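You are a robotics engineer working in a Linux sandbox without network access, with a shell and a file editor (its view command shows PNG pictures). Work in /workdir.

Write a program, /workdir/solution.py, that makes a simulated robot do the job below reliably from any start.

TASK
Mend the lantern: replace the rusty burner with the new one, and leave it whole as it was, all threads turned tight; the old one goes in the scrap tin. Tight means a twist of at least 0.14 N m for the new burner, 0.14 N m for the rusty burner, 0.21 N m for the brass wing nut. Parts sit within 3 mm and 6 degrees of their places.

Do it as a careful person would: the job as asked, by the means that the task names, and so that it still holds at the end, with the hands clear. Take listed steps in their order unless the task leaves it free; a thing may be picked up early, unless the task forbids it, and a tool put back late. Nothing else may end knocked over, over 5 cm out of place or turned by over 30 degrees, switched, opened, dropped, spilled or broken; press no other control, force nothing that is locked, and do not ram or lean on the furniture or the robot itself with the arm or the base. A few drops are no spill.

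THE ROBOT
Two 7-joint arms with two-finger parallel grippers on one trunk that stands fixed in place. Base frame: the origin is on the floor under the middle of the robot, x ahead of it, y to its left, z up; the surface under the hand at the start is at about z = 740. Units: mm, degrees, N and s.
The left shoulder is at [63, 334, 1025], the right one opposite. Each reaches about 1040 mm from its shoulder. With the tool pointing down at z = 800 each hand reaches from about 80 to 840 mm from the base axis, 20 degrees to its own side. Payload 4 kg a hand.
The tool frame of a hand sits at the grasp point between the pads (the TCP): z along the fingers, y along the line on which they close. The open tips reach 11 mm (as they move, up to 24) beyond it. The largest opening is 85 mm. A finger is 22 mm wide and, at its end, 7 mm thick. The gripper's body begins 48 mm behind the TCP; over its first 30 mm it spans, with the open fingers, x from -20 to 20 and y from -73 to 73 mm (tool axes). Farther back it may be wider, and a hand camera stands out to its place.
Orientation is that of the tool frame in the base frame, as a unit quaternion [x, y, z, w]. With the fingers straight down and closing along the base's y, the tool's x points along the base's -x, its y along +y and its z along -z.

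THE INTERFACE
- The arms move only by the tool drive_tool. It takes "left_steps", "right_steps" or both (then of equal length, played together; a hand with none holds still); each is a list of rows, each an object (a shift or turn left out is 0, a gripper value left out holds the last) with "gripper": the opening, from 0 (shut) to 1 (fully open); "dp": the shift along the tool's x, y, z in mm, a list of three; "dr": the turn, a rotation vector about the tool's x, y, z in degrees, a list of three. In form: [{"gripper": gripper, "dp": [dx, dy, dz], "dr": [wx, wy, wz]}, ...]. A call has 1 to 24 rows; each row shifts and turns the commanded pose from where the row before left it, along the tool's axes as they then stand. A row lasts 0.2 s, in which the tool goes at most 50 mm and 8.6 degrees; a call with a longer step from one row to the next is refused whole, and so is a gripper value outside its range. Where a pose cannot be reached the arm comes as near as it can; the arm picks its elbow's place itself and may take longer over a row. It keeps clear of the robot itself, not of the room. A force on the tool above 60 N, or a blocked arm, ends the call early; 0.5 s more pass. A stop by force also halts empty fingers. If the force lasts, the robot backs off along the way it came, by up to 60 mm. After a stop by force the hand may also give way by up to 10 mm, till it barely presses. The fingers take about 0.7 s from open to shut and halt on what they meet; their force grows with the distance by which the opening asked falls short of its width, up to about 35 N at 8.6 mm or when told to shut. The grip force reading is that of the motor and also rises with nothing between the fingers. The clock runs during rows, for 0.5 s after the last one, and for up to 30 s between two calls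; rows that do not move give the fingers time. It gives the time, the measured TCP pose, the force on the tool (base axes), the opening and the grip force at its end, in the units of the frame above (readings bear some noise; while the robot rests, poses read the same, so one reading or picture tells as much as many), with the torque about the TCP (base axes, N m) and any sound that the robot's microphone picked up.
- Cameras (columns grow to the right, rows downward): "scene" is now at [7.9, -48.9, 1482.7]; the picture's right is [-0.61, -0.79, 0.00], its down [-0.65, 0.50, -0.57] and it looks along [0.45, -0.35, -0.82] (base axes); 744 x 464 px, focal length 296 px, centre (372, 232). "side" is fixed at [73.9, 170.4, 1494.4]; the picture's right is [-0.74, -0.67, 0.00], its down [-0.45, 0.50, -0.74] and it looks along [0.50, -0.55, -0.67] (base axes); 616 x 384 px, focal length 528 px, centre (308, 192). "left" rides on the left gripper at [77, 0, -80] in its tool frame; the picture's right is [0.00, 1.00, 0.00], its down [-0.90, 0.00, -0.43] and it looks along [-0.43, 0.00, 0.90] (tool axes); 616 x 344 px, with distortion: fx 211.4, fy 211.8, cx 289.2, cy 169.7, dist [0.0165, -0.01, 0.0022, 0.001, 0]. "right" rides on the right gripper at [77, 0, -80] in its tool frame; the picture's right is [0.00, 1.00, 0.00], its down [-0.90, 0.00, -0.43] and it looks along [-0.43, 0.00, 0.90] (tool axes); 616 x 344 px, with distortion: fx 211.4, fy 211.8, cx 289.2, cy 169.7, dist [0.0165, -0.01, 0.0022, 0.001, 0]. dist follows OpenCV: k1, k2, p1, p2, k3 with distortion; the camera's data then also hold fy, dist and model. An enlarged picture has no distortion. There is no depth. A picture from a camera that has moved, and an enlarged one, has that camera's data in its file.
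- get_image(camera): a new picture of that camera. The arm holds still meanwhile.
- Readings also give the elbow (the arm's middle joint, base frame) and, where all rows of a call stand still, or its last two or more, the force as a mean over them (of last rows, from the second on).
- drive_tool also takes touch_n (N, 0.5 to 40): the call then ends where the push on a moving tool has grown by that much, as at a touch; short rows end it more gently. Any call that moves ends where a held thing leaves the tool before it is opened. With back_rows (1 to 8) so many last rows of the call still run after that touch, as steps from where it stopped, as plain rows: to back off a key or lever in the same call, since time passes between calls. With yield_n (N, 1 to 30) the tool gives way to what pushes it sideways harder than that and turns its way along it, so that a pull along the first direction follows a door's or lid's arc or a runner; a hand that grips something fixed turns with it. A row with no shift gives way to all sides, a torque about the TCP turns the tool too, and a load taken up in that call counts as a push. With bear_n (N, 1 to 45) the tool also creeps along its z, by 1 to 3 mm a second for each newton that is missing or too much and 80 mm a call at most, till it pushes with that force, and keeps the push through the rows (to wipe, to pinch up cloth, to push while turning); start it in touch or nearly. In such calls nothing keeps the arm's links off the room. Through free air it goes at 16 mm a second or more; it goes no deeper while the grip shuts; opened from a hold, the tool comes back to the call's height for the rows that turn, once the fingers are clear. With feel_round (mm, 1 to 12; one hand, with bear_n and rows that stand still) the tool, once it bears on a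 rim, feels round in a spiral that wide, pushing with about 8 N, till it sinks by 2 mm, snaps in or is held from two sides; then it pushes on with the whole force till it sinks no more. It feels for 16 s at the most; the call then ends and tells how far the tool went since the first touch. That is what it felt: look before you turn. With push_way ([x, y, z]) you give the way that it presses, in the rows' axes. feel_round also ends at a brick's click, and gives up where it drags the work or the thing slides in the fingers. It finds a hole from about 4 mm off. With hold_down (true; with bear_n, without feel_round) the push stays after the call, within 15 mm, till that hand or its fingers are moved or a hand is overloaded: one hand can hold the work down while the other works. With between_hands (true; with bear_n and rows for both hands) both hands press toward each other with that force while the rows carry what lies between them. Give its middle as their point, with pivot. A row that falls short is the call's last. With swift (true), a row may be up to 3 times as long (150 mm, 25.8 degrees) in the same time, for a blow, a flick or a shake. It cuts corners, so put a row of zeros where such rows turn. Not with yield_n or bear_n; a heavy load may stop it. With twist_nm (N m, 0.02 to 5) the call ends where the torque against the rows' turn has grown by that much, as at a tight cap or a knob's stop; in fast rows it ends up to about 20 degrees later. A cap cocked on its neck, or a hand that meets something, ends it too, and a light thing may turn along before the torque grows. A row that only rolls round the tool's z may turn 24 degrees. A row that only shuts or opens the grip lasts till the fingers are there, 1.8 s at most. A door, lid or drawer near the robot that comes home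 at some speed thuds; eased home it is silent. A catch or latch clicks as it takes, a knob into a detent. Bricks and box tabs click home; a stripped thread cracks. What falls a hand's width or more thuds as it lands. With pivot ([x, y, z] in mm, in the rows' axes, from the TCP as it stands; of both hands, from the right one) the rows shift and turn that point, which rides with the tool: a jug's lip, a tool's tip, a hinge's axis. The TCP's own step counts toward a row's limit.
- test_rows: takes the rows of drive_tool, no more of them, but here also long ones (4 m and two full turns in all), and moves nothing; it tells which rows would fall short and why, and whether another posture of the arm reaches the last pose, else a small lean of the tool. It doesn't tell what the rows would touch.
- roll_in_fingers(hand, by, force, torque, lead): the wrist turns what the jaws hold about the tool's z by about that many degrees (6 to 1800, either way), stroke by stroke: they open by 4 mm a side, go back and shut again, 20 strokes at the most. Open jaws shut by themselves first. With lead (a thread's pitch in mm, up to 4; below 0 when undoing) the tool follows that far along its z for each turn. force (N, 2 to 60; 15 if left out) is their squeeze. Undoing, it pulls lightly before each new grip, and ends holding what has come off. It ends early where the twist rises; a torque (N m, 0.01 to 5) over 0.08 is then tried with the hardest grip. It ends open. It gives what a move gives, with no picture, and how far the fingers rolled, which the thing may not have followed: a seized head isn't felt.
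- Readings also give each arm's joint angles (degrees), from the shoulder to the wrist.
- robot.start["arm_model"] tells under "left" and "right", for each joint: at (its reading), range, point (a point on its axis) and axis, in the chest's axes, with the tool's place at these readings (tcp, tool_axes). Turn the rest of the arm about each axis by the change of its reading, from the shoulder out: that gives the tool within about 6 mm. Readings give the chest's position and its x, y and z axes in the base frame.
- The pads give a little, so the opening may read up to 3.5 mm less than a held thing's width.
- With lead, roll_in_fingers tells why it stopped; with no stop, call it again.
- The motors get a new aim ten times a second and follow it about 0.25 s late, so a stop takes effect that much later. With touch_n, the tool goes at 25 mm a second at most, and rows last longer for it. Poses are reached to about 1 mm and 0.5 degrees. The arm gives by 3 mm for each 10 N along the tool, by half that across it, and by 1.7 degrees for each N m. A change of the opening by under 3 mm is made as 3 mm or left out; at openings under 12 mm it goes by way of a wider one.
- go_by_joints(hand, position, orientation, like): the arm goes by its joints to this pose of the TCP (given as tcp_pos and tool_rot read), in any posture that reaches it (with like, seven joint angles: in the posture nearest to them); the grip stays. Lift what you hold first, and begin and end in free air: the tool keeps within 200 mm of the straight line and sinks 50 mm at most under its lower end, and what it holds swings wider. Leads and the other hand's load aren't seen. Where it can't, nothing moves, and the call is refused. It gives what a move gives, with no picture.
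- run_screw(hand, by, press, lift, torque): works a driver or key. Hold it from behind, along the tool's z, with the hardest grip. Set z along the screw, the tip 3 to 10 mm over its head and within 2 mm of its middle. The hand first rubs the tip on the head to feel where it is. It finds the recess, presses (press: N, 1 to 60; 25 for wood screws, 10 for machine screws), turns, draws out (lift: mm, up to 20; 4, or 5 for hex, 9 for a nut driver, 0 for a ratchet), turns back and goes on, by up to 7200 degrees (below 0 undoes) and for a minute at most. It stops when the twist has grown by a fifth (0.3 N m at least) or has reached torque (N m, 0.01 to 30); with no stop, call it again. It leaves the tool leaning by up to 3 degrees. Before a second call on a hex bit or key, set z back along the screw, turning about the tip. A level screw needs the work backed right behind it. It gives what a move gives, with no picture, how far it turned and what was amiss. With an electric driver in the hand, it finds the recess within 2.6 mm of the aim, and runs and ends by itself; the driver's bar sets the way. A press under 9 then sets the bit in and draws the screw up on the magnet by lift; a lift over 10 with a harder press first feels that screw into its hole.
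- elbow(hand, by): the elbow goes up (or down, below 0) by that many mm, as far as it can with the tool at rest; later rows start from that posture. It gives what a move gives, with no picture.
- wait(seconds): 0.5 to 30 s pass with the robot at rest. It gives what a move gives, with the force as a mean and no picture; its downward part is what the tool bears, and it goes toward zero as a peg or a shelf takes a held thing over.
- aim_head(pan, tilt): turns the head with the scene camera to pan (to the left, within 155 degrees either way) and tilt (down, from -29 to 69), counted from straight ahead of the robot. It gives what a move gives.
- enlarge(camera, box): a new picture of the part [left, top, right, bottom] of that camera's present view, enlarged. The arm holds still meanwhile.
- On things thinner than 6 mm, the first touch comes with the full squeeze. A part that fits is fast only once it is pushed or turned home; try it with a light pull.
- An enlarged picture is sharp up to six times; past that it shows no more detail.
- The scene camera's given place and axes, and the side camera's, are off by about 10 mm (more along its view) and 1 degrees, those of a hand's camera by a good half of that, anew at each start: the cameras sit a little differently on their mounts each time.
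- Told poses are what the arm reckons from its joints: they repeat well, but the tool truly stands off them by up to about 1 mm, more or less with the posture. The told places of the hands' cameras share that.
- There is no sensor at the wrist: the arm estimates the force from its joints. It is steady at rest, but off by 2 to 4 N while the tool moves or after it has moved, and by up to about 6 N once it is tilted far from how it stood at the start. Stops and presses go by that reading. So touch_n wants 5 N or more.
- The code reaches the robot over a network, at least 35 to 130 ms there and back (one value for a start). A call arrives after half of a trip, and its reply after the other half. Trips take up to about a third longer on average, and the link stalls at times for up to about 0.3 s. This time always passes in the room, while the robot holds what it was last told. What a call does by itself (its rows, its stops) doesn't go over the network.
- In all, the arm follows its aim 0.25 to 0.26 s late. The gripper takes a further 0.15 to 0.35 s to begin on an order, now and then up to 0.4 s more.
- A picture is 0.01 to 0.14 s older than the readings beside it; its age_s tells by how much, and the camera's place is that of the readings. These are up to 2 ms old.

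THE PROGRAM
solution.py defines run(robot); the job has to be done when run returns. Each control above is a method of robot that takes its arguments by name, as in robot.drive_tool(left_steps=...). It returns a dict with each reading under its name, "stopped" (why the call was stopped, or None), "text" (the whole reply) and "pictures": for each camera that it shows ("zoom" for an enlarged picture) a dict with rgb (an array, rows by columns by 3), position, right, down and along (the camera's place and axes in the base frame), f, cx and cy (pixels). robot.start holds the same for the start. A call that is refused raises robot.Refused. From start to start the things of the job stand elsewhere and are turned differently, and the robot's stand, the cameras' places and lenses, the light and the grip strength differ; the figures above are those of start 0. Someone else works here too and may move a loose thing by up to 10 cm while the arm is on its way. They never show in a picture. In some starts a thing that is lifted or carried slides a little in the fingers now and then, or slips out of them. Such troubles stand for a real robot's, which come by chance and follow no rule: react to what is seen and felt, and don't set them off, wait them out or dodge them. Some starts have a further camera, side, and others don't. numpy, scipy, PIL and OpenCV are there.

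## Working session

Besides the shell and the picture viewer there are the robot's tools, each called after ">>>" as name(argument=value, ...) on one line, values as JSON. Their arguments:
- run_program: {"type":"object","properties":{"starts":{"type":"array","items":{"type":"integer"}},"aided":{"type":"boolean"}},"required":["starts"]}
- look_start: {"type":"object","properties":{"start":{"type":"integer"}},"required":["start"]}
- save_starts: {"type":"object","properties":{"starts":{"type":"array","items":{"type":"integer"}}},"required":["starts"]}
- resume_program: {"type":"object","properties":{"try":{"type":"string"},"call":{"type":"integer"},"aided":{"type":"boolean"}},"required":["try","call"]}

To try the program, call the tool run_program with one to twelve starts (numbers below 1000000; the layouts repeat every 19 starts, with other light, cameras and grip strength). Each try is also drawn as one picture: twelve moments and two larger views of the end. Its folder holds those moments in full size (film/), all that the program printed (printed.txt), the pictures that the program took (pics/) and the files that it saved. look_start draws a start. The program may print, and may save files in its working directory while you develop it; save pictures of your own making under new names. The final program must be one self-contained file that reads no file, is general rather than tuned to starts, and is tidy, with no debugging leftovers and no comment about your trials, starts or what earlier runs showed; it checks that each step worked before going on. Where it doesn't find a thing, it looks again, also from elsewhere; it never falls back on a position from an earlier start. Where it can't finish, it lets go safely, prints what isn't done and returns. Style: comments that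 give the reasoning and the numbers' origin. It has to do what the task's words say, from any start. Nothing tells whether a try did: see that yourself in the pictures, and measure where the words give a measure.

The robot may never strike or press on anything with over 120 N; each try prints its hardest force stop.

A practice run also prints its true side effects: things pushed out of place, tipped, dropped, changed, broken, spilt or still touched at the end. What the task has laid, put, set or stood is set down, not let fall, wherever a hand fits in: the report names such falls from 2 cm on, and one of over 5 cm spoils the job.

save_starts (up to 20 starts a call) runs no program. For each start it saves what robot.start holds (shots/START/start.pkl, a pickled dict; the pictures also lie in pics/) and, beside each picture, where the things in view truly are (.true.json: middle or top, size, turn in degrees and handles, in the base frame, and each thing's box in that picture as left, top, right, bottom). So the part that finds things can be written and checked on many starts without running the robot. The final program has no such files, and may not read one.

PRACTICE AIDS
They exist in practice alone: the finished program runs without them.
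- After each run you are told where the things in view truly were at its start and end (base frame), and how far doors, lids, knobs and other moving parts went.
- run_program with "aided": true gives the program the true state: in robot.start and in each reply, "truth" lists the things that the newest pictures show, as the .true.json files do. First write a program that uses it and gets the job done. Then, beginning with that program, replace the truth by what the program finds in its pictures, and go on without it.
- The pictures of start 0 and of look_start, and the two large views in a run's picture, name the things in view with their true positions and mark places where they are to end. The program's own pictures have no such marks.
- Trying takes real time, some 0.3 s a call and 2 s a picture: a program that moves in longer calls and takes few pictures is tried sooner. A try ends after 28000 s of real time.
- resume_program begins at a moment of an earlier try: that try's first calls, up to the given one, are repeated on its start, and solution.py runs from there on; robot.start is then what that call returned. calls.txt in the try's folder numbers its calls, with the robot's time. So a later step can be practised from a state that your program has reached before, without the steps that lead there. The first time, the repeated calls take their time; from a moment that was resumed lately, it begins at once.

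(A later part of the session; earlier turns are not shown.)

>>> run_program(starts=[1,3,6,11,17,21], aided=true)

```text
start 1: the program ran to its end; ended at 482 s after 205 calls; force stops 0; side effects: lantern tank is still touched; picture: runs/034_start1/film.png
truly, at the start (base frame, mm): lantern tank middle [627.0, -209.0, 820.0], turned -107.0 degrees; globe cup middle [627.0, -209.0, 805.0], turned -107.0 degrees; glass globe middle [627.0, -209.0, 842.0], turned -107.0 degrees; lantern hood middle [627.0, -209.0, 913.0], turned -107.0 degrees; new burner middle [419.0, 104.0, 759.0], turned 17.0 degrees; brass wing nut middle [645.0, -151.0, 896.0], turned -107.0 degrees; brass wing nut middle [609.0, -266.0, 896.0], turned -107.0 degrees; rusty burner middle [627.0, -209.0, 802.0], turned -107.0 degrees; scrap tin top [575.0, -400.0, 744.0], turned -90.0 degrees; scrap tin middle [575.0, -400.0, 757.0], turned -90.0 degrees; fork bracket middle [510.0, 342.0, 802.0], turned -90.0 degrees; fork bracket middle [585.0, 342.0, 802.0], turned -90.0 degrees
truly, at the end (base frame, mm): lantern tank middle [542.0, -143.0, 820.0], turned 165.0 degrees; globe cup middle [381.0, -449.0, 746.0], turned -166.0 degrees; glass globe middle [461.0, -290.0, 781.0], turned -165.0 degrees; lantern hood middle [390.0, -579.0, 777.0], turned 165.0 degrees; new burner middle [381.0, -340.0, 759.0], turned 15.0 degrees; brass wing nut middle [372.0, -220.0, 750.0], turned 144.0 degrees; brass wing nut middle [370.0, -110.0, 750.0], turned 113.0 degrees; rusty burner middle [562.0, -289.0, 759.0], turned 33.0 degrees; scrap tin top [575.0, -401.0, 744.0], turned -90.0 degrees; scrap tin middle [575.0, -401.0, 757.0], turned -90.0 degrees; lantern leaflet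 middle [873.0, -359.0, 873.0], turned -87.0 degrees; fork bracket middle [510.0, 342.0, 802.0], turned -90.0 degrees; fork bracket middle [585.0, 342.0, 802.0], turned -90.0 degrees
EXC Dropped('the part slipped out of the fingers') at call 205

start 3: the program ran to its end; ended at 931 s after 411 calls; force stops 0; side effects: none; picture: runs/034_start3/film.png
truly, at the start (base frame, mm): lantern tank middle [695.0, -171.0, 820.0], turned -50.0 degrees; globe cup middle [695.0, -171.0, 805.0], turned -50.0 degrees; glass globe middle [695.0, -171.0, 842.0], turned -50.0 degrees; lantern hood middle [695.0, -171.0, 913.0], turned -50.0 degrees; new burner middle [656.0, -18.0, 759.0], turned -176.0 degrees; brass wing nut middle [657.0, -125.0, 896.0], turned -50.0 degrees; brass wing nut middle [734.0, -217.0, 896.0], turned -50.0 degrees; rusty burner middle [695.0, -171.0, 802.0], turned -50.0 degrees; scrap tin top [625.0, -400.0, 744.0], turned -90.0 degrees; scrap tin middle [625.0, -400.0, 757.0], turned -90.0 degrees
truly, at the end (base frame, mm): lantern tank middle [696.0, -169.0, 820.0], turned -49.0 degrees; globe cup middle [697.0, -169.0, 806.0], turned -50.0 degrees; glass globe middle [698.0, -169.0, 842.0], turned -49.0 degrees; lantern hood middle [697.0, -169.0, 913.0], turned -49.0 degrees; new burner middle [696.0, -169.0, 802.0], turned 54.0 degrees; brass wing nut middle [657.0, -124.0, 896.0], turned 61.0 degrees; brass wing nut middle [735.0, -215.0, 896.0], turned 55.0 degrees; rusty burner middle [626.0, -400.0, 763.0], turned -158.0 degrees; scrap tin top [625.0, -400.0, 744.0], turned -90.0 degrees; fork bracket middle [560.0, 342.0, 802.0], turned -90.0 degrees; fork bracket middle [635.0, 343.0, 802.0], turned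 -90.0 degrees; scrap tin middle [625.0, -400.0, 757.0], turned -90.0 degrees

start 6: the program ran to its end; ended at 933 s after 395 calls; force stops 0; side effects: none; picture: runs/034_start6/film.png
truly, at the start (base frame, mm): lantern tank middle [703.0, -140.0, 820.0], turned -80.0 degrees; globe cup middle [703.0, -140.0, 805.0], turned -80.0 degrees; glass globe middle [703.0, -140.0, 842.0], turned -80.0 degrees; lantern hood middle [703.0, -140.0, 913.0], turned -80.0 degrees; new burner middle [636.0, -314.0, 759.0], turned 145.0 degrees; brass wing nut middle [693.0, -81.0, 896.0], turned -80.0 degrees; brass wing nut middle [714.0, -199.0, 896.0], turned -80.0 degrees; rusty burner middle [703.0, -140.0, 802.0], turned -80.0 degrees; scrap tin top [675.0, -450.0, 744.0], turned -90.0 degrees; fork bracket middle [610.0, 292.0, 802.0], turned -90.0 degrees; fork bracket middle [685.0, 293.0, 802.0], turned -90.0 degrees
truly, at the end (base frame, mm): lantern tank middle [703.0, -139.0, 820.0], turned -80.0 degrees; globe cup middle [703.0, -139.0, 805.0], turned -80.0 degrees; glass globe middle [704.0, -138.0, 842.0], turned -80.0 degrees; lantern hood middle [704.0, -139.0, 913.0], turned -80.0 degrees; new burner middle [703.0, -139.0, 802.0], turned -31.0 degrees; brass wing nut middle [693.0, -80.0, 896.0], turned 62.0 degrees; brass wing nut middle [714.0, -199.0, 896.0], turned 31.0 degrees; rusty burner middle [676.0, -450.0, 763.0], turned 158.0 degrees; scrap tin top [675.0, -450.0, 744.0], turned -90.0 degrees; fork bracket middle [610.0, 292.0, 802.0], turned -90.0 degrees; fork bracket middle [685.0, 293.0, 802.0], turned -90.0 degrees; scrap tin middle [675.0, -450.0, 757.0], turned -90.0 degrees

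start 11: the program ran to its end; ended at 591 s after 269 calls; force stops 0; side effects: lantern tank is still touched; lantern gallery is still touched; picture: runs/034_start11/film.png
truly, at the start (base frame, mm): lantern tank middle [478.0, -89.0, 820.0], turned -84.0 degrees; globe cup middle [478.0, -89.0, 805.0], turned -84.0 degrees; glass globe middle [478.0, -89.0, 842.0], turned -84.0 degrees; lantern hood middle [478.0, -89.0, 913.0], turned -84.0 degrees; new burner middle [511.0, 48.0, 759.0], turned -74.0 degrees; brass wing nut middle [472.0, -30.0, 896.0], turned -84.0 degrees; brass wing nut middle [485.0, -149.0, 896.0], turned -84.0 degrees; rusty burner middle [478.0, -89.0, 802.0], turned -84.0 degrees; scrap tin top [662.0, -250.0, 744.0], turned 30.0 degrees
truly, at the end (base frame, mm): lantern tank middle [541.0, -122.0, 820.0], turned -15.0 degrees; globe cup middle [542.0, -122.0, 845.0], turned -15.0 degrees; glass globe middle [470.0, -289.0, 781.0], turned 15.0 degrees; lantern hood middle [390.0, -560.0, 777.0], turned -15.0 degrees; new burner middle [541.0, -122.0, 805.0], turned -117.0 degrees; brass wing nut middle [371.0, -90.0, 750.0], turned -41.0 degrees; brass wing nut middle [369.0, -200.0, 750.0], turned -11.0 degrees; rusty burner middle [663.0, -249.0, 763.0], turned 172.0 degrees; scrap tin top [662.0, -250.0, 744.0], turned 30.0 degrees; scrap tin middle [662.0, -250.0, 757.0], turned 30.0 degrees; lantern leaflet middle [874.0, -308.0, 873.0], turned -92.0 degrees; fork bracket middle [510.0, 342.0, 802.0], turned -90.0 degrees; fork bracket middle [585.0, 342.0, 802.0], turned -90.0 degrees
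EXC Trouble('the globe cup does not go on') at call 269

start 17: the program ran to its end; ended at 651 s after 311 calls; force stops 0; side effects: lantern tank is still touched; lantern hood is still touched; picture: runs/034_start17/film.png
truly, at the start (base frame, mm): lantern tank middle [671.0, -79.0, 820.0], turned -93.0 degrees; globe cup middle [671.0, -79.0, 805.0], turned -93.0 degrees; glass globe middle [671.0, -79.0, 842.0], turned -93.0 degrees; lantern hood middle [671.0, -79.0, 913.0], turned -93.0 degrees; new burner middle [427.0, -110.0, 759.0], turned -85.0 degrees; brass wing nut middle [673.0, -19.0, 896.0], turned -93.0 degrees; brass wing nut middle [668.0, -139.0, 896.0], turned -93.0 degrees; rusty burner middle [671.0, -79.0, 802.0], turned -93.0 degrees; scrap tin top [575.0, -400.0, 744.0], turned -90.0 degrees; scrap tin middle [575.0, -400.0, 757.0], turned -90.0 degrees; fork bracket middle [510.0, 342.0, 802.0], turned -90.0 degrees; fork bracket middle [585.0, 342.0, 802.0], turned -90.0 degrees
truly, at the end (base frame, mm): lantern tank middle [541.0, -142.0, 820.0], turned -15.0 degrees; globe cup middle [542.0, -143.0, 805.0], turned -15.0 degrees; glass globe middle [542.0, -142.0, 842.0], turned -16.0 degrees; lantern hood middle [541.0, -142.0, 949.0], turned -15.0 degrees; new burner middle [541.0, -142.0, 802.0], turned 146.0 degrees; brass wing nut middle [371.0, -110.0, 750.0], turned -66.0 degrees; brass wing nut middle [371.0, -220.0, 750.0], turned -26.0 degrees; rusty burner middle [576.0, -401.0, 763.0], turned -158.0 degrees; scrap tin top [575.0, -400.0, 744.0], turned -90.0 degrees; scrap tin middle [575.0, -400.0, 757.0], turned -90.0 degrees; fork bracket middle [510.0, 342.0, 802.0], turned -90.0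 degrees; fork bracket middle [585.0, 342.0, 802.0], turned -90.0 degrees; lantern leaflet middle [818.0, -468.0, 873.0], turned -104.0 degrees
EXC Trouble('the hood does not go on') at call 311

start 21: the program ran to its end; ended at 717 s after 328 calls; force stops 0; side effects: lantern tank is still touched; lantern hood is still touched; picture: runs/034_start21/film.png
truly, at the start (base frame, mm): lantern tank middle [585.0, -230.0, 820.0], turned -75.0 degrees; globe cup middle [585.0, -230.0, 805.0], turned -75.0 degrees; glass globe middle [585.0, -230.0, 842.0], turned -75.0 degrees; lantern hood middle [585.0, -230.0, 913.0], turned -75.0 degrees; new burner middle [554.0, 34.0, 759.0], turned 68.0 degrees; brass wing nut middle [570.0, -172.0, 896.0], turned -75.0 degrees; brass wing nut middle [600.0, -288.0, 896.0], turned -75.0 degrees; rusty burner middle [585.0, -230.0, 802.0], turned -75.0 degrees; scrap tin top [575.0, -450.0, 744.0], turned -90.0 degrees; scrap tin middle [575.0, -450.0, 757.0], turned -90.0 degrees; fork bracket middle [510.0, 292.0, 802.0], turned -90.0 degrees; fork bracket middle [585.0, 292.0, 802.0], turned -90.0 degrees
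truly, at the end (base frame, mm): lantern tank middle [525.0, -144.0, 820.0], turned -36.0 degrees; globe cup middle [524.0, -145.0, 805.0], turned -36.0 degrees; glass globe middle [522.0, -145.0, 842.0], turned -36.0 degrees; lantern hood middle [526.0, -144.0, 950.0], turned -36.0 degrees; new burner middle [525.0, -144.0, 802.0], turned -72.0 degrees; brass wing nut middle [370.0, -111.0, 750.0], turned -67.0 degrees; brass wing nut middle [371.0, -220.0, 750.0], turned -37.0 degrees; rusty burner middle [576.0, -449.0, 763.0], turned -160.0 degrees; scrap tin top [575.0, -450.0, 744.0], turned -90.0 degrees; scrap tin middle [575.0, -450.0, 757.0], turned -90.0 degrees; fork bracket middle [510.0, 292.0, 802.0], turned -90.0 degrees; fork bracket middle [585.0, 292.0, 802.0], turned -90.0 degrees
EXC Trouble('the hood does not go on') at call 328
```

```bash
cd /workdir; for d in runs/034*; do echo == $d; grep -E "^   #|slipped|thud|crack|hold_down L[35] .*F.-?[0-9]+ -?[0-9]+ [23][0-9]" $d/log.txt | sed 's/^   # //; s/|.*//' | cut -c1-120 | tr '\n' ';'; echo; done
```

```text
== runs/034_start1
50 t88 hold_down L5 [529.4 -77.8 797.3] b98 F[-5 8 30] Tz-0.38 w0.0 J-7,-14 e1244 ;51 t89 hold_down L3 [529.3 -77.6 797.2] b98 F[-0 3 31] Tz-0.37 w0.0 J-7,-13 e1242 ;cup 799.00;    raise Dropped("the part slipped out of the fingers");<run_path>.Dropped: the part slipped out of the fingers;
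== runs/034_start11
51 t92 hold_down L5 [529.0 -56.7 796.8] b98 F[-7 10 32] Tz-0.03 w0.0 J-22,-9 e1229 ;52 t93 hold_down L3 [528.9 -56.5 796.7] b98 F[-1 4 31] Tz0.06 w0.0 J-22,-8 e1227 ;53 t94 hold_down L3 [528.9 -56.5 796.7] b97 F[-1 2 32] Tz0.10 w0.0 J-22,-8 e1226 ;cup 799.00;in hand new [-0.4  0.  28.6] [-0.3  0.3 29.5];put on new 0.60;burner twist 105.00 -0.12 -0.27;burner twist 210.00 -0.13 -0.34;burner twist 315.00 -0.16 -0.25;burner twist 420.00 0.04 -0.30;in hand cup [-1.   0.  24.1] [-1.   0.2 24.1];put on cup 2.81;in hand cup [-1.8  0.  24.2] [-1.   0.  24.1];put on cup 2.70;in hand cup [-1.5  0.  24.1] [-1.8  0.  24.2];put on cup 2.71;in hand cup [-0.9  0.  24.2] [-1.5  0.  24.1];put on cup 2.50;in hand cup [-1.8  0.  24.2] [-0.9  0.  24.2];put on cup 2.71;
== runs/034_start17
MOVED new [ 427. -110.  740.] (array([441., -55., 740.]), 0);53 t91 hold_down L5 [529.3 -78.2 797.3] b98 F[-10 7 31] Tz0.22 w0.0 J-15,-12 e1236 ;54 t92 hold_down L3 [529.1 -78.1 797.2] b97 F[-3 -1 30] Tz0.31 w0.0 J-15,-10 e1234 ;55 t94 hold_down L3 [529.0 -78.0 797.1] b97 F[-1 -3 31] Tz0.20 w0.0 J-15,-10 e1234 ;cup 799.00;in hand new [ 0.   0.  28.6] [ 0.1 -0.1 28.7];put on new -0.00;burner twist 105.00 -0.05 -0.12;burner twist 210.00 -0.05 -0.02;burner twist 315.00 -0.24 -0.19;burner twist 420.00 -0.08 -0.09;burner twist 525.00 -0.13 -0.08;burner twist 630.00 -0.22 -0.15;burner twist 735.00 -0.16 -0.10;burner twist 840.00 -0.26 -0.04;burner twist 907.08 -0.33 0.00;in hand cup [ 0.7  0.  23.6] [ 1.1 -0.1 24. ];put on cup 0.40;in hand globe [-0.9  0.  85.9] [ 0.1 -0.7 85.3];put on globe -0.91;in hand hood [ 0.1  0.  49.8] [ 0.3  0.5 49. ];put on hood 13.40;in hand hood [ 1.   0.  49.8] [ 0.1  0.  49.8];put on hood 13.30;in hand hood [-0.  0. 50.] [ 1.   0.  49.8];put on hood 13.20;in hand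 hood [ 0.4  0.  50.9] [-0.  0. 50.];put on hood 12.40;in hand hood [ 0.2  0.  50. ] [ 0.4  0.  50.9];put on hood 13.00;
== runs/034_start21
50 t92 hold_down L5 [528.5 -78.1 797.3] b98 F[-7 8 31] Tz-0.03 w0.0 J-15,-12 e1237 ;51 t93 hold_down L3 [528.4 -78.0 797.2] b98 F[-2 4 31] Tz0.09 w0.0 J-15,-11 e1236 ;52 t94 hold_down L3 [528.3 -78.0 797.2] b98 F[-1 2 31] Tz0.10 w0.0 J-15,-11 e1236 ;cup 799.00;in hand new [-1.5  0.  29.1] [-1.1  0.5 29. ];put on new -0.50;burner twist 105.00 -0.12 -0.14;burner twist 210.00 -0.07 -0.10;burner twist 315.00 -0.06 -0.07;burner twist 420.00 0.10 0.05;burner twist 525.00 0.10 0.06;burner twist 630.00 -0.12 -0.06;burner twist 735.00 -0.16 -0.13;burner twist 840.00 0.10 -0.01;burner twist 917.78 -0.27 -0.11;burner twist 936.25 -0.32 0.01;burner twist 961.73 -0.21 -0.08;burner twist 1048.42 -0.25 -0.15;burner twist 1142.74 -0.20 -0.04;burner twist 1149.50 -0.22 -0.16;burner twist 1192.29 -0.17 0.12;in hand cup [ 1.2  0.  24.1] [ 1.9 -0.2 24.2];put on cup -0.30;in hand globe [ 0.3  0.  88.5] [ 0.3 -0.1 84.9];put on globe -0.31;in hand hood [-2.5  0.  50. ] [-1.4  0.4 49.9];put on hood 6.70;in hand hood [-2.  0. 51.] [-2.5  0.  50. ];put on hood 5.70;in hand hood [-2.   0.  50.2] [-2.  0. 51.];put on hood 6.50;in hand hood [-2.   0.  50.6] [-2.   0.  50.2];put on hood 6.00;in hand hood [-2.7  0.  51. ] [-2.   0.  50.6];put on hood 12.90;
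== runs/034_start3
51 t91 hold_down L5 [531.1 -78.4 796.8] b98 F[-7 11 31] Tz0.06 w0.0 J-15,-12 e1237 ;52 t92 hold_down L3 [530.9 -78.3 796.7] b97 F[-2 6 32] Tz-0.02 w0.0 J-15,-11 e1235 ;cup 799.00;in hand new [ 0.9  0.  27.9] [ 0.2  0.3 28.6];put on new 2.39;in hand new [ 0.7  0.  28.1] [ 0.9  0.  27.9];put on new 0.09;burner twist 105.00 0.08 -0.08;burner twist 210.00 -0.12 -0.10;burner twist 315.00 -0.17 -0.15;burner twist 420.00 -0.13 -0.02;burner twist 525.00 0.00 -0.01;burner twist 630.00 -0.01 -0.10;burner twist 735.00 -0.12 -0.12;burner twist 840.00 -0.03 -0.09;burner twist 905.14 -0.22 0.00;burner twist 940.14 -0.30 -0.19;burner twist 974.16 -0.20 -0.10;burner twist 980.97 -0.32 -0.18;burner twist 1015.97 -0.28 0.02;in hand cup [-1.6  0.  23.5] [-0.9  0.5 24.2];put on cup 0.31;in hand globe [-0.9  0.  85.8] [-0.4 -0.4 85.5];put on globe -0.50;in hand hood [-0.8  0.  49.7] [ 0.1 -0.2 49.3];put on hood -0.30;in hand near nut [ 0.2  0.  26.5] [-0.3  0.3 26.3];put on near nut -0.30;nut twist 2222.50 -0.14 0.01;in hand far nut [-0.   0.  26.7] [ 0.4 -1.6 27.1];put on far nut 0.20;nut twist 2227.50 -0.15 -0.07;
== runs/034_start6
50 t90 hold_down L5 [529.5 -76.7 797.9] b98 F[-7 8 32] Tz0.13 w0.0 J-21,-10 e1229 ;51 t91 hold_down L3 [529.4 -76.5 797.7] b97 F[-2 2 31] Tz0.27 w0.0 J-21,-8 e1228 ;cup 799.00;in hand new [-0.5  0.  29.3] [-0.1  0.1 29. ];put on new -0.40;burner twist 105.00 -0.03 -0.08;burner twist 210.00 0.12 -0.08;burner twist 315.00 -0.14 0.02;burner twist 420.00 0.02 0.02;burner twist 525.00 0.16 0.19;burner twist 630.00 0.08 0.08;burner twist 735.00 0.11 0.06;burner twist 840.00 0.09 -0.02;burner twist 945.00 0.56 0.17;burner twist 1050.00 0.26 -0.04;in hand cup [-0.   0.  23.2] [-0.1 -0.2 23.6];put on cup -0.40;in hand globe [ 0.6  0.  85.2] [-0.   0.8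 84.9];put on globe -0.40;in hand hood [-0.7  0.  49.2] [-0.7  0.5 48.7];put on hood -0.40;in hand near nut [-0.1  0.  26.5] [ 0.2  0.2 26.5];put on near nut -0.10;nut twist 2190.83 -0.09 -0.02;in hand far nut [-0.2  0.  26.6] [-0.8  0.7 26.9];put on far nut 0.10;nut twist 2221.67 0.02 -0.03;
```

```bash
cd /workdir; f(){ sed 's/stopped in row/S/; s/(right hand): the //' | cut -c1-$1; }; echo S1; tail -32 runs/034_start1/log.txt | grep -E "^[0-9]" | tail -4 | f 330; echo S3; grep -B5 -A2 "nut twist" runs/034_start3/log.txt | f 260; echo S6;  grep -B2 "nut twist" runs/034_start6/log.txt | f 260; echo S21; grep -E "tighten_burner" runs/034_start21/log.txt | tail -22 | f 230
```

```text
S1
202 t477 undo_burner/comes_free R4 [541.5 -143.3 828.2] b40 F[-0 1 1] Tz-0.03 w33.5 J-24,2 e1330 |burner 543 -142 814 y77 t0 |tank 542 -143 820 y165 t0 
203 t478 undo_burner R2 [541.8 -142.4 837.0] b40 F[-1 0 -0] Tz-0.08 w33.5 J-24,2 e1333 |tank 542 -143 820 y165 t0 |tank 542 -143 820 y165 t0 
204 t480 undo_burner R3 [542.3 -142.9 836.6] b-15 F[-0 1 -0] Tz-0.04 w33.5 J17,-24 e1341 |tank 542 -143 820 y165 t0 |tank 542 -143 820 y165 t0 
205 t482 set_down/travel R15 [568.2 -341.4 822.7] b-15 F[-0 1 -0] Tz0.04 w0.0 J15,-2 e1341 |burner 562 -289 759 y33 t0 |tank 542 -143 820 y165 t0 ['S 11 held thing left the tool; the commanded pose is now the measured one']
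S3
344 t758 tighten_nut/stroke_back R16 [483.8 -128.8 912.7] b135 F[0 -1 0] Tz-0.05 w13.9 J-58,77 e1338 |nut 483 -128 896 y-41 t0 |tank 541 -145 820 y-16 t0 
345 t762 tighten_nut R18 [483.0 -128.1 912.6] b-45 F[-3 -2 3] Tz-0.18 w13.6 J-12,-76 e1390 |nut 483 -128 896 y148 t0 |tank 541 -145 820 y-16 t0 
346 t768 tighten_nut/stroke_back R16 [483.3 -128.4 912.2] b135 F[0 1 1] Tz-0.12 w13.6 J-73,67 e1295 |nut 483 -128 896 y148 t0 |tank 541 -145 820 y-16 t0 
347 t771 tighten_nut R18 [483.0 -128.9 912.2] b73 F[-2 -0 0] Tz-0.14 w12.8 J-58,15 e1338 |nut 483 -128 896 y94 t0 |tank 541 -145 820 y-16 t0 ['S 7 torque grew by the amount asked; the commanded pose is now the measured one']
348 t772 tighten_nut/open R1 [482.9 -129.0 912.1] b73 F[1 -2 -0] Tz0.01 w20.0 J-58,15 e1338 |nut 483 -128 896 y94 t0 |tank 541 -145 820 y-16 t0 
   # nut twist 2222.50 -0.14 0.01
349 t773 tighten_nut R2 [482.7 -129.1 940.0] b73 F[1 -2 0] Tz-0.11 w20.0 J-60,17 e1348 |nut 483 -128 896 y94 t0 |tank 541 -145 820 y-16 t0 
350 t775 lift_elbow Relbow [483.2 -128.6 939.3] b73 F[1 -2 1] Tz-0.17 w20.0 J-22,38 e1392 |nut 483 -128 896 y94 t0 |tank 541 -145 820 y-16 t0 
--
386 t886 tighten_nut/stroke_back R16 [598.7 -161.1 913.2] b134 F[2 0 1] Tz-0.14 w13.9 J-54,89 e1291 |nut 599 -161 896 y-44 t0 |tank 542 -145 820 y-16 t0 
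387 t890 tighten_nut R18 [599.1 -161.4 912.9] b-46 F[2 -1 2] Tz-0.11 w13.9 J-12,-70 e1342 |nut 599 -161 896 y137 t0 |tank 542 -145 820 y-16 t0 
388 t896 tighten_nut/stroke_back R16 [598.6 -160.9 912.6] b134 F[1 0 2] Tz-0.01 w13.9 J-56,89 e1287 |nut 599 -161 896 y137 t0 |tank 542 -145 820 y-16 t0 
389 t899 tighten_nut R18 [598.7 -161.3 912.6] b66 F[2 -1 1] Tz-0.15 w12.8 J-40,28 e1316 |nut 599 -161 896 y89 t0 |tank 541 -145 820 y-16 t0 ['S 8 torque grew by the amount asked; the commanded pose is now the measured one']
390 t900 tighten_nut/open R1 [599.3 -160.8 912.5] b67 F[1 -1 1] Tz-0.07 w20.0 J-40,29 e1315 |nut 599 -161 896 y89 t0 |tank 541 -145 820 y-16 t0 
   # nut twist 2227.50 -0.15 -0.07
391 t901 tighten_nut R2 [598.5 -160.8 939.9] b67 F[-1 0 1] Tz-0.16 w20.0 J-41,30 e1324 |nut 599 -161 896 y89 t0 |tank 541 -145 820 y-16 t0 
392 t902 lift_elbow Relbow [598.4 -161.2 940.0] b67 F[-1 0 2] Tz-0.12 w20.0 J-13,44 e1348 |nut 599 -161 896 y89 t0 |tank 541 -145 820 y-16 t0 
S6
332 t767 tighten_nut R18 [480.3 -123.8 912.4] b101 F[-3 -2 1] Tz-0.09 w12.9 J-75,32 e1287 |nut 480 -124 896 y123 t0 |tank 537 -143 820 y-18 t0 ['S 5 torque grew by the amount asked; the commanded pose is now the measured one']
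333 t768 tighten_nut/open R1 [480.8 -123.9 912.6] b101 F[2 1 2] Tz-0.02 w19.9 J-75,32 e1287 |nut 480 -124 896 y123 t0 |tank 537 -143 820 y-18 t0 
   # nut twist 2190.83 -0.09 -0.02
--
373 t900 tighten_nut R18 [594.5 -160.5 912.9] b71 F[2 2 1] Tz0.02 w13.3 J-69,19 e1256 |nut 594 -162 896 y92 t0 |tank 537 -143 820 y-18 t0 ['S 7 torque grew by the amount asked; the commanded pose is now the measured one']
374 t902 tighten_nut/open R1 [594.3 -160.4 912.6] b71 F[1 0 1] Tz-0.03 w19.9 J-69,18 e1256 |nut 594 -162 896 y92 t0 |tank 537 -143 820 y-18 t0 
   # nut twist 2221.67 0.02 -0.03
S21
246 t580 tighten_burner R9 [540.6 -142.1 815.6] b-42 F[-2 0 2] Tz-0.27 w33.2 J-39,-92 e1302 |burner 541 -143 802 y-55 t0 |tank 541 -143 820 y-15 t0 ['S 8 torque grew by the amount asked; the commanded pose is now the measured one'
247 t581 tighten_burner/open R1 [541.4 -142.5 816.0] b-42 F[-1 1 1] Tz-0.11 w42.5 J-39,-92 e1302 |burner 541 -143 802 y-55 t0 |tank 541 -143 820 y-15 t0 
248 t584 tighten_burner/stroke_back R7 [541.0 -143.1 815.7] b36 F[1 -2 0] Tz-0.09 w34.1 J-66,-29 e1226 |burner 541 -143 802 y-55 t0 |tank 541 -143 820 y-15 t0 
249 t586 tighten_burner R9 [540.3 -142.3 815.5] b16 F[-1 2 -0] Tz-0.32 w33.5 J-63,-47 e1237 |burner 537 -143 802 y-58 t0 |tank 537 -143 820 y-19 t0 ['S 4 torque grew by the amount asked; the commanded pose is now the measured one'
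250 t587 tighten_burner/open R1 [540.1 -142.5 815.6] b16 F[-1 1 -0] Tz0.01 w42.5 J-63,-47 e1238 |burner 537 -143 802 y-58 t0 |tank 537 -143 820 y-19 t0 
251 t590 tighten_burner/stroke_back R4 [539.5 -142.0 815.8] b35 F[1 2 2] Tz-0.08 w34.1 J-74,-34 e1193 |burner 537 -143 802 y-58 t0 |tank 537 -143 820 y-19 t0 
252 t591 tighten_burner R9 [538.9 -142.9 815.3] b10 F[3 3 -1] Tz-0.21 w33.5 J-70,-58 e1210 |burner 536 -143 802 y-62 t0 |tank 536 -143 820 y-21 t0 ['S 3 torque grew by the amount asked; the commanded pose is now the measured one']
253 t592 tighten_burner/open R1 [538.4 -142.7 815.7] b10 F[1 2 -0] Tz-0.08 w42.5 J-71,-57 e1210 |burner 536 -143 802 y-62 t0 |tank 536 -143 820 y-21 t0 
254 t595 tighten_burner/stroke_back R5 [537.6 -142.2 814.8] b36 F[-1 2 0] Tz0.02 w33.5 J-76,-34 e1185 |burner 536 -143 802 y-62 t0 |tank 536 -143 820 y-21 t0 
255 t599 tighten_burner R9 [536.1 -146.1 814.4] b-52 F[-0 1 1] Tz-0.25 w33.2 J-62,-115 e1243 |burner 534 -144 802 y-63 t0 |tank 534 -144 820 y-23 t0 ['S 8 torque grew by the amount asked; the commanded pose is now the measured one
256 t600 tighten_burner/open R1 [536.9 -146.2 814.6] b-51 F[1 1 1] Tz-0.15 w42.5 J-62,-114 e1242 |burner 534 -144 802 y-63 t0 |tank 534 -144 820 y-23 t0 
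257 t604 tighten_burner/stroke_back R7 [535.0 -143.3 815.1] b36 F[-2 5 1] Tz0.02 w33.5 J-76,-34 e1184 |burner 534 -144 802 y-63 t0 |tank 534 -144 820 y-23 t0 
258 t607 tighten_burner R9 [533.8 -148.7 813.8] b-59 F[1 2 -1] Tz-0.20 w33.5 J-62,-123 e1240 |burner 531 -145 802 y-69 t0 |tank 531 -145 820 y-30 t0 ['S 9 torque grew by the amount asked; the commanded pose is now the measured one
259 t608 tighten_burner/open R1 [534.7 -149.2 814.4] b-59 F[1 2 -2] Tz-0.04 w42.5 J-62,-122 e1241 |burner 531 -145 802 y-69 t0 |tank 531 -145 820 y-30 t0 
260 t613 tighten_burner/stroke_back R8 [531.4 -144.7 814.8] b35 F[-4 7 1] Tz-0.04 w33.5 J-78,-35 e1176 |burner 531 -145 802 y-69 t0 |tank 531 -145 820 y-30 t0 
261 t614 tighten_burner R9 [531.5 -144.6 814.5] b28 F[1 3 1] Tz-0.22 w34.1 J-77,-42 e1182 |burner 531 -145 802 y-62 t0 |tank 531 -145 820 y-30 t0 ['S 3 torque grew by the amount asked; the commanded pose is now the measured one']
262 t615 tighten_burner/open R1 [531.0 -145.4 815.0] b29 F[-0 0 1] Tz-0.16 w42.8 J-77,-41 e1182 |burner 531 -145 802 y-62 t0 |tank 531 -145 820 y-30 t0 
263 t617 tighten_burner/stroke_back R4 [531.2 -144.9 814.8] b35 F[2 -0 1] Tz-0.01 w33.5 J-77,-35 e1180 |burner 531 -145 802 y-62 t0 |tank 531 -145 820 y-30 t0 
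264 t619 tighten_burner R9 [530.6 -144.5 814.6] b-8 F[4 2 0] Tz-0.17 w34.1 J-72,-76 e1206 |burner 525 -144 802 y-72 t0 |tank 525 -144 820 y-36 t0 ['S 5 torque grew by the amount asked; the commanded pose is now the measured one']
265 t621 tighten_burner/open R1 [529.6 -144.2 815.0] b-8 F[0 1 -1] Tz0.12 w42.8 J-72,-75 e1206 |burner 525 -144 802 y-72 t0 |tank 525 -144 820 y-36 t0 
266 t622 tighten_burner R2 [529.8 -144.5 814.4] b-50 F[0 1 0] Tz-0.01 w42.8 J-43,-102 e1295 |burner 525 -144 802 y-72 t0 |tank 525 -144 820 y-36 t0 
267 t623 tighten_burner R3 [529.1 -144.6 855.7] b-50 F[0 1 -1] Tz-0.27 w42.8 J-45,-100 e1314 |tank 525 -144 820 y-36 t0 |tank 525 -144 820 y-36 t0 
```

```bash
cd /workdir; ls; ls src dev runs | head -100; wc -l src/* dev/*
```

```text
dev
pics
runs
shots
solution.py
src
start0
tab.py
dev:
base.py
eye_aid.py
grid.py
log.py
mk.py
mont.py
tools.py

runs:
002_start0
003_start0
004_start0
005_start0
006_start0
007_start0
008_start0
009_start0
010_start0
011_start0
012_start0
013_start0
014_start0
015_start0
016_start0
017_start0
018_start0
019_start0
020_start0
021_start0
022_start0
023_start0
024_start0
025_start0
026_start0
027_start0
028_start0
029_start0
030_start0
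030_start10
030_start12
030_start4
031_start0
031_start10
031_start12
031_start13
031_start4
031_start6
032_start10
033_start10
034_start1
034_start11
034_start17
034_start21
034_start3
034_start6

src:
a_geometry.py
b_hand.py
d_job.py
  104 src/a_geometry.py
  165 src/b_hand.py
  551 src/d_job.py
  156 dev/base.py
  114 dev/eye_aid.py
   20 dev/grid.py
   68 dev/log.py
   27 dev/mk.py
   12 dev/mont.py
   19 dev/tools.py
 1236 total
```

```bash
cd /workdir; cat src/a_geometry.py src/b_hand.py
```

```text
import math
from dataclasses import dataclass

import cv2
import numpy as np
from scipy.spatial.transform import Rotation

BENCH = 740.0                 # height of the bench top, from the robot's description
UP = np.array([0.0, 0.0, 1.0])


class Trouble(Exception):
    """A step did not work; the message says which."""


class Dropped(Trouble):
    """The held part is no longer in the fingers."""


# ---------------------------------------------------------------- poses (4 x 4 matrices; mm, degrees)

def frame(origin=(0, 0, 0), turn=(0, 0, 0)):
    """A pose from a position and a rotation vector."""
    pose = np.eye(4)
    pose[:3, :3] = Rotation.from_rotvec(turn, degrees=True).as_matrix()
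    pose[:3, 3] = origin
    return pose


def upright(xy, heading=0.0, z=BENCH):
    return frame((xy[0], xy[1], z), (0, 0, heading))


def pointing_down(point, bearing, lean=0.0):
    """A tool pose. The camera stands toward `bearing`; `lean` swings the tips toward the camera's side."""
    return frame(point, (0, 0, bearing)) @ frame(turn=(180, 0, 0)) @ frame(turn=(0, lean, 0))


def shifted(pose, dx=0.0, dy=0.0, dz=0.0):
    return frame((dx, dy, dz)) @ pose


def spun(pose, angle):
    """The pose turned about the vertical through its own origin."""
    turned = frame(turn=(0, 0, angle)) @ pose
    turned[:3, 3] = pose[:3, 3]
    return turned


def apply(pose, points):
    return np.asarray(points, float) @ pose[:3, :3].T + pose[:3, 3]


def between(a, b):
    """Pose b in the axes of pose a."""
    return np.linalg.solve(a, b)


def turn_of(pose):
    return Rotation.from_matrix(pose[:3, :3]).as_rotvec(degrees=True)


def azimuth(vector):
    return math.degrees(math.atan2(vector[1], vector[0]))


def heading_of(pose):
    return azimuth(pose[:3, 0])


def tilt_of(pose):
    return math.degrees(math.acos(np.clip(pose[2, 2], -1, 1)))


def toward(angle):
    return np.array([math.cos(math.radians(angle)), math.sin(math.radians(angle))])


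def wrap(angle, period=360.0):
    return (angle + period / 2) % period - period / 2


def length(vector):
    return float(np.linalg.norm(vector))


def apart(a, b):
    """Level distance between the origins of two poses."""
    return length(a[:2, 3] - b[:2, 3])


def blend(a, b, share, spin=0.0):
    """The pose `share` of the way from a to b; `spin` says which way round the vertical it goes."""
    rest = turn_of(between(a, spun(b, -spin)))
    pose = spun(a @ frame(turn=share * rest), share * spin)
    pose[:3, 3] = a[:3, 3] + share * (b[:3, 3] - a[:3, 3])
    return pose


def line(a, b, step=40.0, spin=0.0, turn=8.2):
    """Poses from a (left out) to b, close enough for one row each (the limits: 50 mm, 8.6 degrees)."""
    angle = abs(spin) + length(turn_of(between(a, spun(b, -spin))))
    count = max(1, math.ceil(max(length(b[:3, 3] - a[:3, 3]) / step, angle / turn) - 1e-6))
    return [blend(a, b, (i + 1) / count, spin) for i in range(count)]


# ---------------------------------------------------------------- the arms

class Link:
    """The robot, with its newest readings kept."""

    def __init__(self, robot):
        self.robot = robot
        self.last = robot.start

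    def call(self, name, **arguments):
        reply = getattr(self.robot, name)(**arguments)
        if "right_tcp_pos" in reply:
            self.last = reply
        return reply


def tip_depth(opening):
    """How far the finger tips reach beyond the TCP: they swing forward as they close."""
    return float(np.interp(opening, [21, 42, 59, 85], [23.7, 22, 19, 11]))


def hand_points(opening):
    """Points on the outside of the gripper, in the tool's axes, for keeping it clear of things."""
    half, tip = opening / 2, tip_depth(opening)
    finger = [(11, half, tip), (11, half + 7, tip), (11, half + 13, tip - 7), (11, half + 13, tip - 22),
              (13, half + 22, tip - 36), (14, half + 31, tip - 50), (14, 0.6 * half + 45, tip - 72),
              (14, 0.3 * half + 57, -76)]
    points = [(x * sx, y * sy, z) for x, y, z in finger for sx in (-1, 0, 1) for sy in (-1, 1)]
    points += [(x, y, -48) for x in (-20, 0, 20) for y in (-20, 0, 20)]                  # palm
    points += [(x, y, -85) for x in (-54, -42, -30, 48, 64, 82, 99) for y in (-16, 0, 16)]  # box and camera
    points += [(*(45 * toward(a)), -110) for a in range(0, 360, 20)]                     # wrist
    return np.array(points, float)


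class Hand:
    """One arm. Rows count from the pose last commanded, so that pose is kept here as `aim`."""

    WRIST = 309.5             # from the TCP back to the wrist's middle, by the arm model
    REACH = (270.0, 712.0)    # shoulder to wrist: the links are 420 and 314 long, with the elbow not quite straight

    def __init__(self, link, side):
        self.link, self.side = link, side
        self.sense = 1 if side == "right" else -1    # the way the last joint counts, seen from above
        start = link.robot.start
        self.shoulder = np.add(start["chest position"], start["arm_model"][side]["point"][1]) \
            if "arm_model" in start else np.array([60.0, -330.0 * self.sense, 1025.0])
        self.aim = self.pose
        self.holding = False

    def read(self, name):
        return self.link.last[f"{self.side}_{name}"]

    @property
    def pose(self):
        return frame(self.read("tcp_pos"), Rotation.from_quat(self.read("tool_rot")).as_rotvec(degrees=True))

    @property
    def width(self):
        return self.read("width")

    def outward(self, pose):
        """The direction from the shoulder to the wrist."""
        return azimuth(pose[:3, 3] - self.WRIST * pose[:3, 2] - self.shoulder)

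    def wrist_angle(self, pose):
        """The last joint's angle with the elbow up: 0 when the camera stands away from the shoulder."""
        return wrap(heading_of(pose) - self.outward(pose))

    def reaches(self, pose):
        """The last joint ends at 175 degrees, and the elbow's drift takes up to 25 of them."""
        stretch = length(pose[:3, 3] - self.WRIST * pose[:3, 2] - self.shoulder)
        return self.REACH[0] < stretch < self.REACH[1] and abs(self.wrist_angle(pose)) <= 150

    def spin_to(self, goal):
        """The turn about the vertical to the goal's bearing that keeps the last joint off its end stop."""
        joint = self.sense * self.read("joint angles")[6]
        now = joint + wrap(self.wrist_angle(self.aim) - joint)
        return self.wrist_angle(goal) - now + wrap(self.outward(goal) - self.outward(self.aim))

    def play(self, steps, opening=None, **options):
        """Runs steps of a row each: a pose, an opening in mm, or None to stand still. Returns why it stopped."""
        for first in range(0, len(steps), 24):
            rows, aims = [], [self.aim]
            for step in steps[first:first + 24]:
                if step is None:
                    rows.append({})
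                elif np.isscalar(step):
                    rows.append({"gripper": step / 85})
                else:                                # rounded as the robot rounds them, so that `aim` stays true
                    change = between(aims[-1], step)
                    shift, turn = change[:3, 3].round(1), turn_of(change).round(2)
                    rows.append({"dp": shift.tolist(), "dr": turn.tolist()})
                    aims.append(aims[-1] @ frame(shift, turn))
            if opening is not None and first == 0:
                rows[0]["gripper"] = opening / 85
            stopped = self.link.call("drive_tool", **{f"{self.side}_steps": rows}, **options)["stopped"]
            self.aim = self.reached(aims) if stopped else aims[-1]
            if "bear_n" in options:
                self.aim = self.pose
            if self.holding and self.width < 1.5:
                self.holding = False
                raise Dropped("the part slipped out of the fingers")
            if stopped:
                return stopped
        return None

    def reached(self, aims):
        """After a stop the commanded pose lies on the planned path, where the tool got to."""
        pose = self.pose

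        def miss(aim):
            change = between(aim, pose)
            return math.hypot(length(change[:3, 3]), 2 * length(turn_of(change)))

        path = [blend(a, b, share) for a, b in zip(aims, aims[1:]) for share in np.linspace(0, 1, 13)]
        best = min(path, key=miss, default=aims[0])
        return best if miss(best) < 3.5 else pose

    def move(self, goal, step=40.0, spin=0.0, **options):
        return self.play(line(self.aim, goal, step, spin), **options)

    def rise(self, height, step=20.0, **options):
        return self.move(shifted(self.aim, dz=height), step, **options)

    def arrive(self, goal):
        """Ends a move through free air: makes up for any drift between `aim` and the tool."""
        for _ in range(3):
            change = between(goal, self.pose)
            if length(change[:3, 3]) < 2 and length(turn_of(change)) < 0.8:
                return
            self.aim = self.pose
            self.move(goal, 15)
        if length(between(goal, self.pose)[:3, 3]) > 6:
            raise Trouble(f"the {self.side} hand does not get to its place")

    @staticmethod
    def rolls(start, angle, rise=0.0, turn=23.0):
        """Steps of a roll, anticlockwise from above; a row that only rolls may turn 24 degrees."""
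        count = max(1, math.ceil(abs(angle) / turn))
        return [start @ frame((0, 0, -rise * i / count), (0, 0, -angle * i / count)) for i in range(1, count + 1)]

    def roll(self, angle, rise=0.0, turn=23.0, **options):
        return self.play(self.rolls(self.aim, angle, rise, turn), **options)

    def open(self, opening):
        self.holding = False
        self.play([opening])

    def shut(self):
        self.play([0.0])
        return self.width

    def unfold(self, goal):
        """Goes to a pose in the plain posture, elbow up. From some others the first joint runs into its stop."""
        like = [self.sense * self.outward(goal), 20, 0, 80, 0, 80, self.sense * self.wrist_angle(goal)]
        self.link.call("go_by_joints", hand=self.side, position=goal[:3, 3].tolist(), like=like,
                       orientation=Rotation.from_matrix(goal[:3, :3]).as_quat().tolist())
        self.aim = goal
        self.arrive(goal)

    def lift_elbow(self):
        """Rolling makes the elbow wander sideways and down, toward the other arm or the bench."""
        self.link.call("elbow", hand=self.side, by=200)
```

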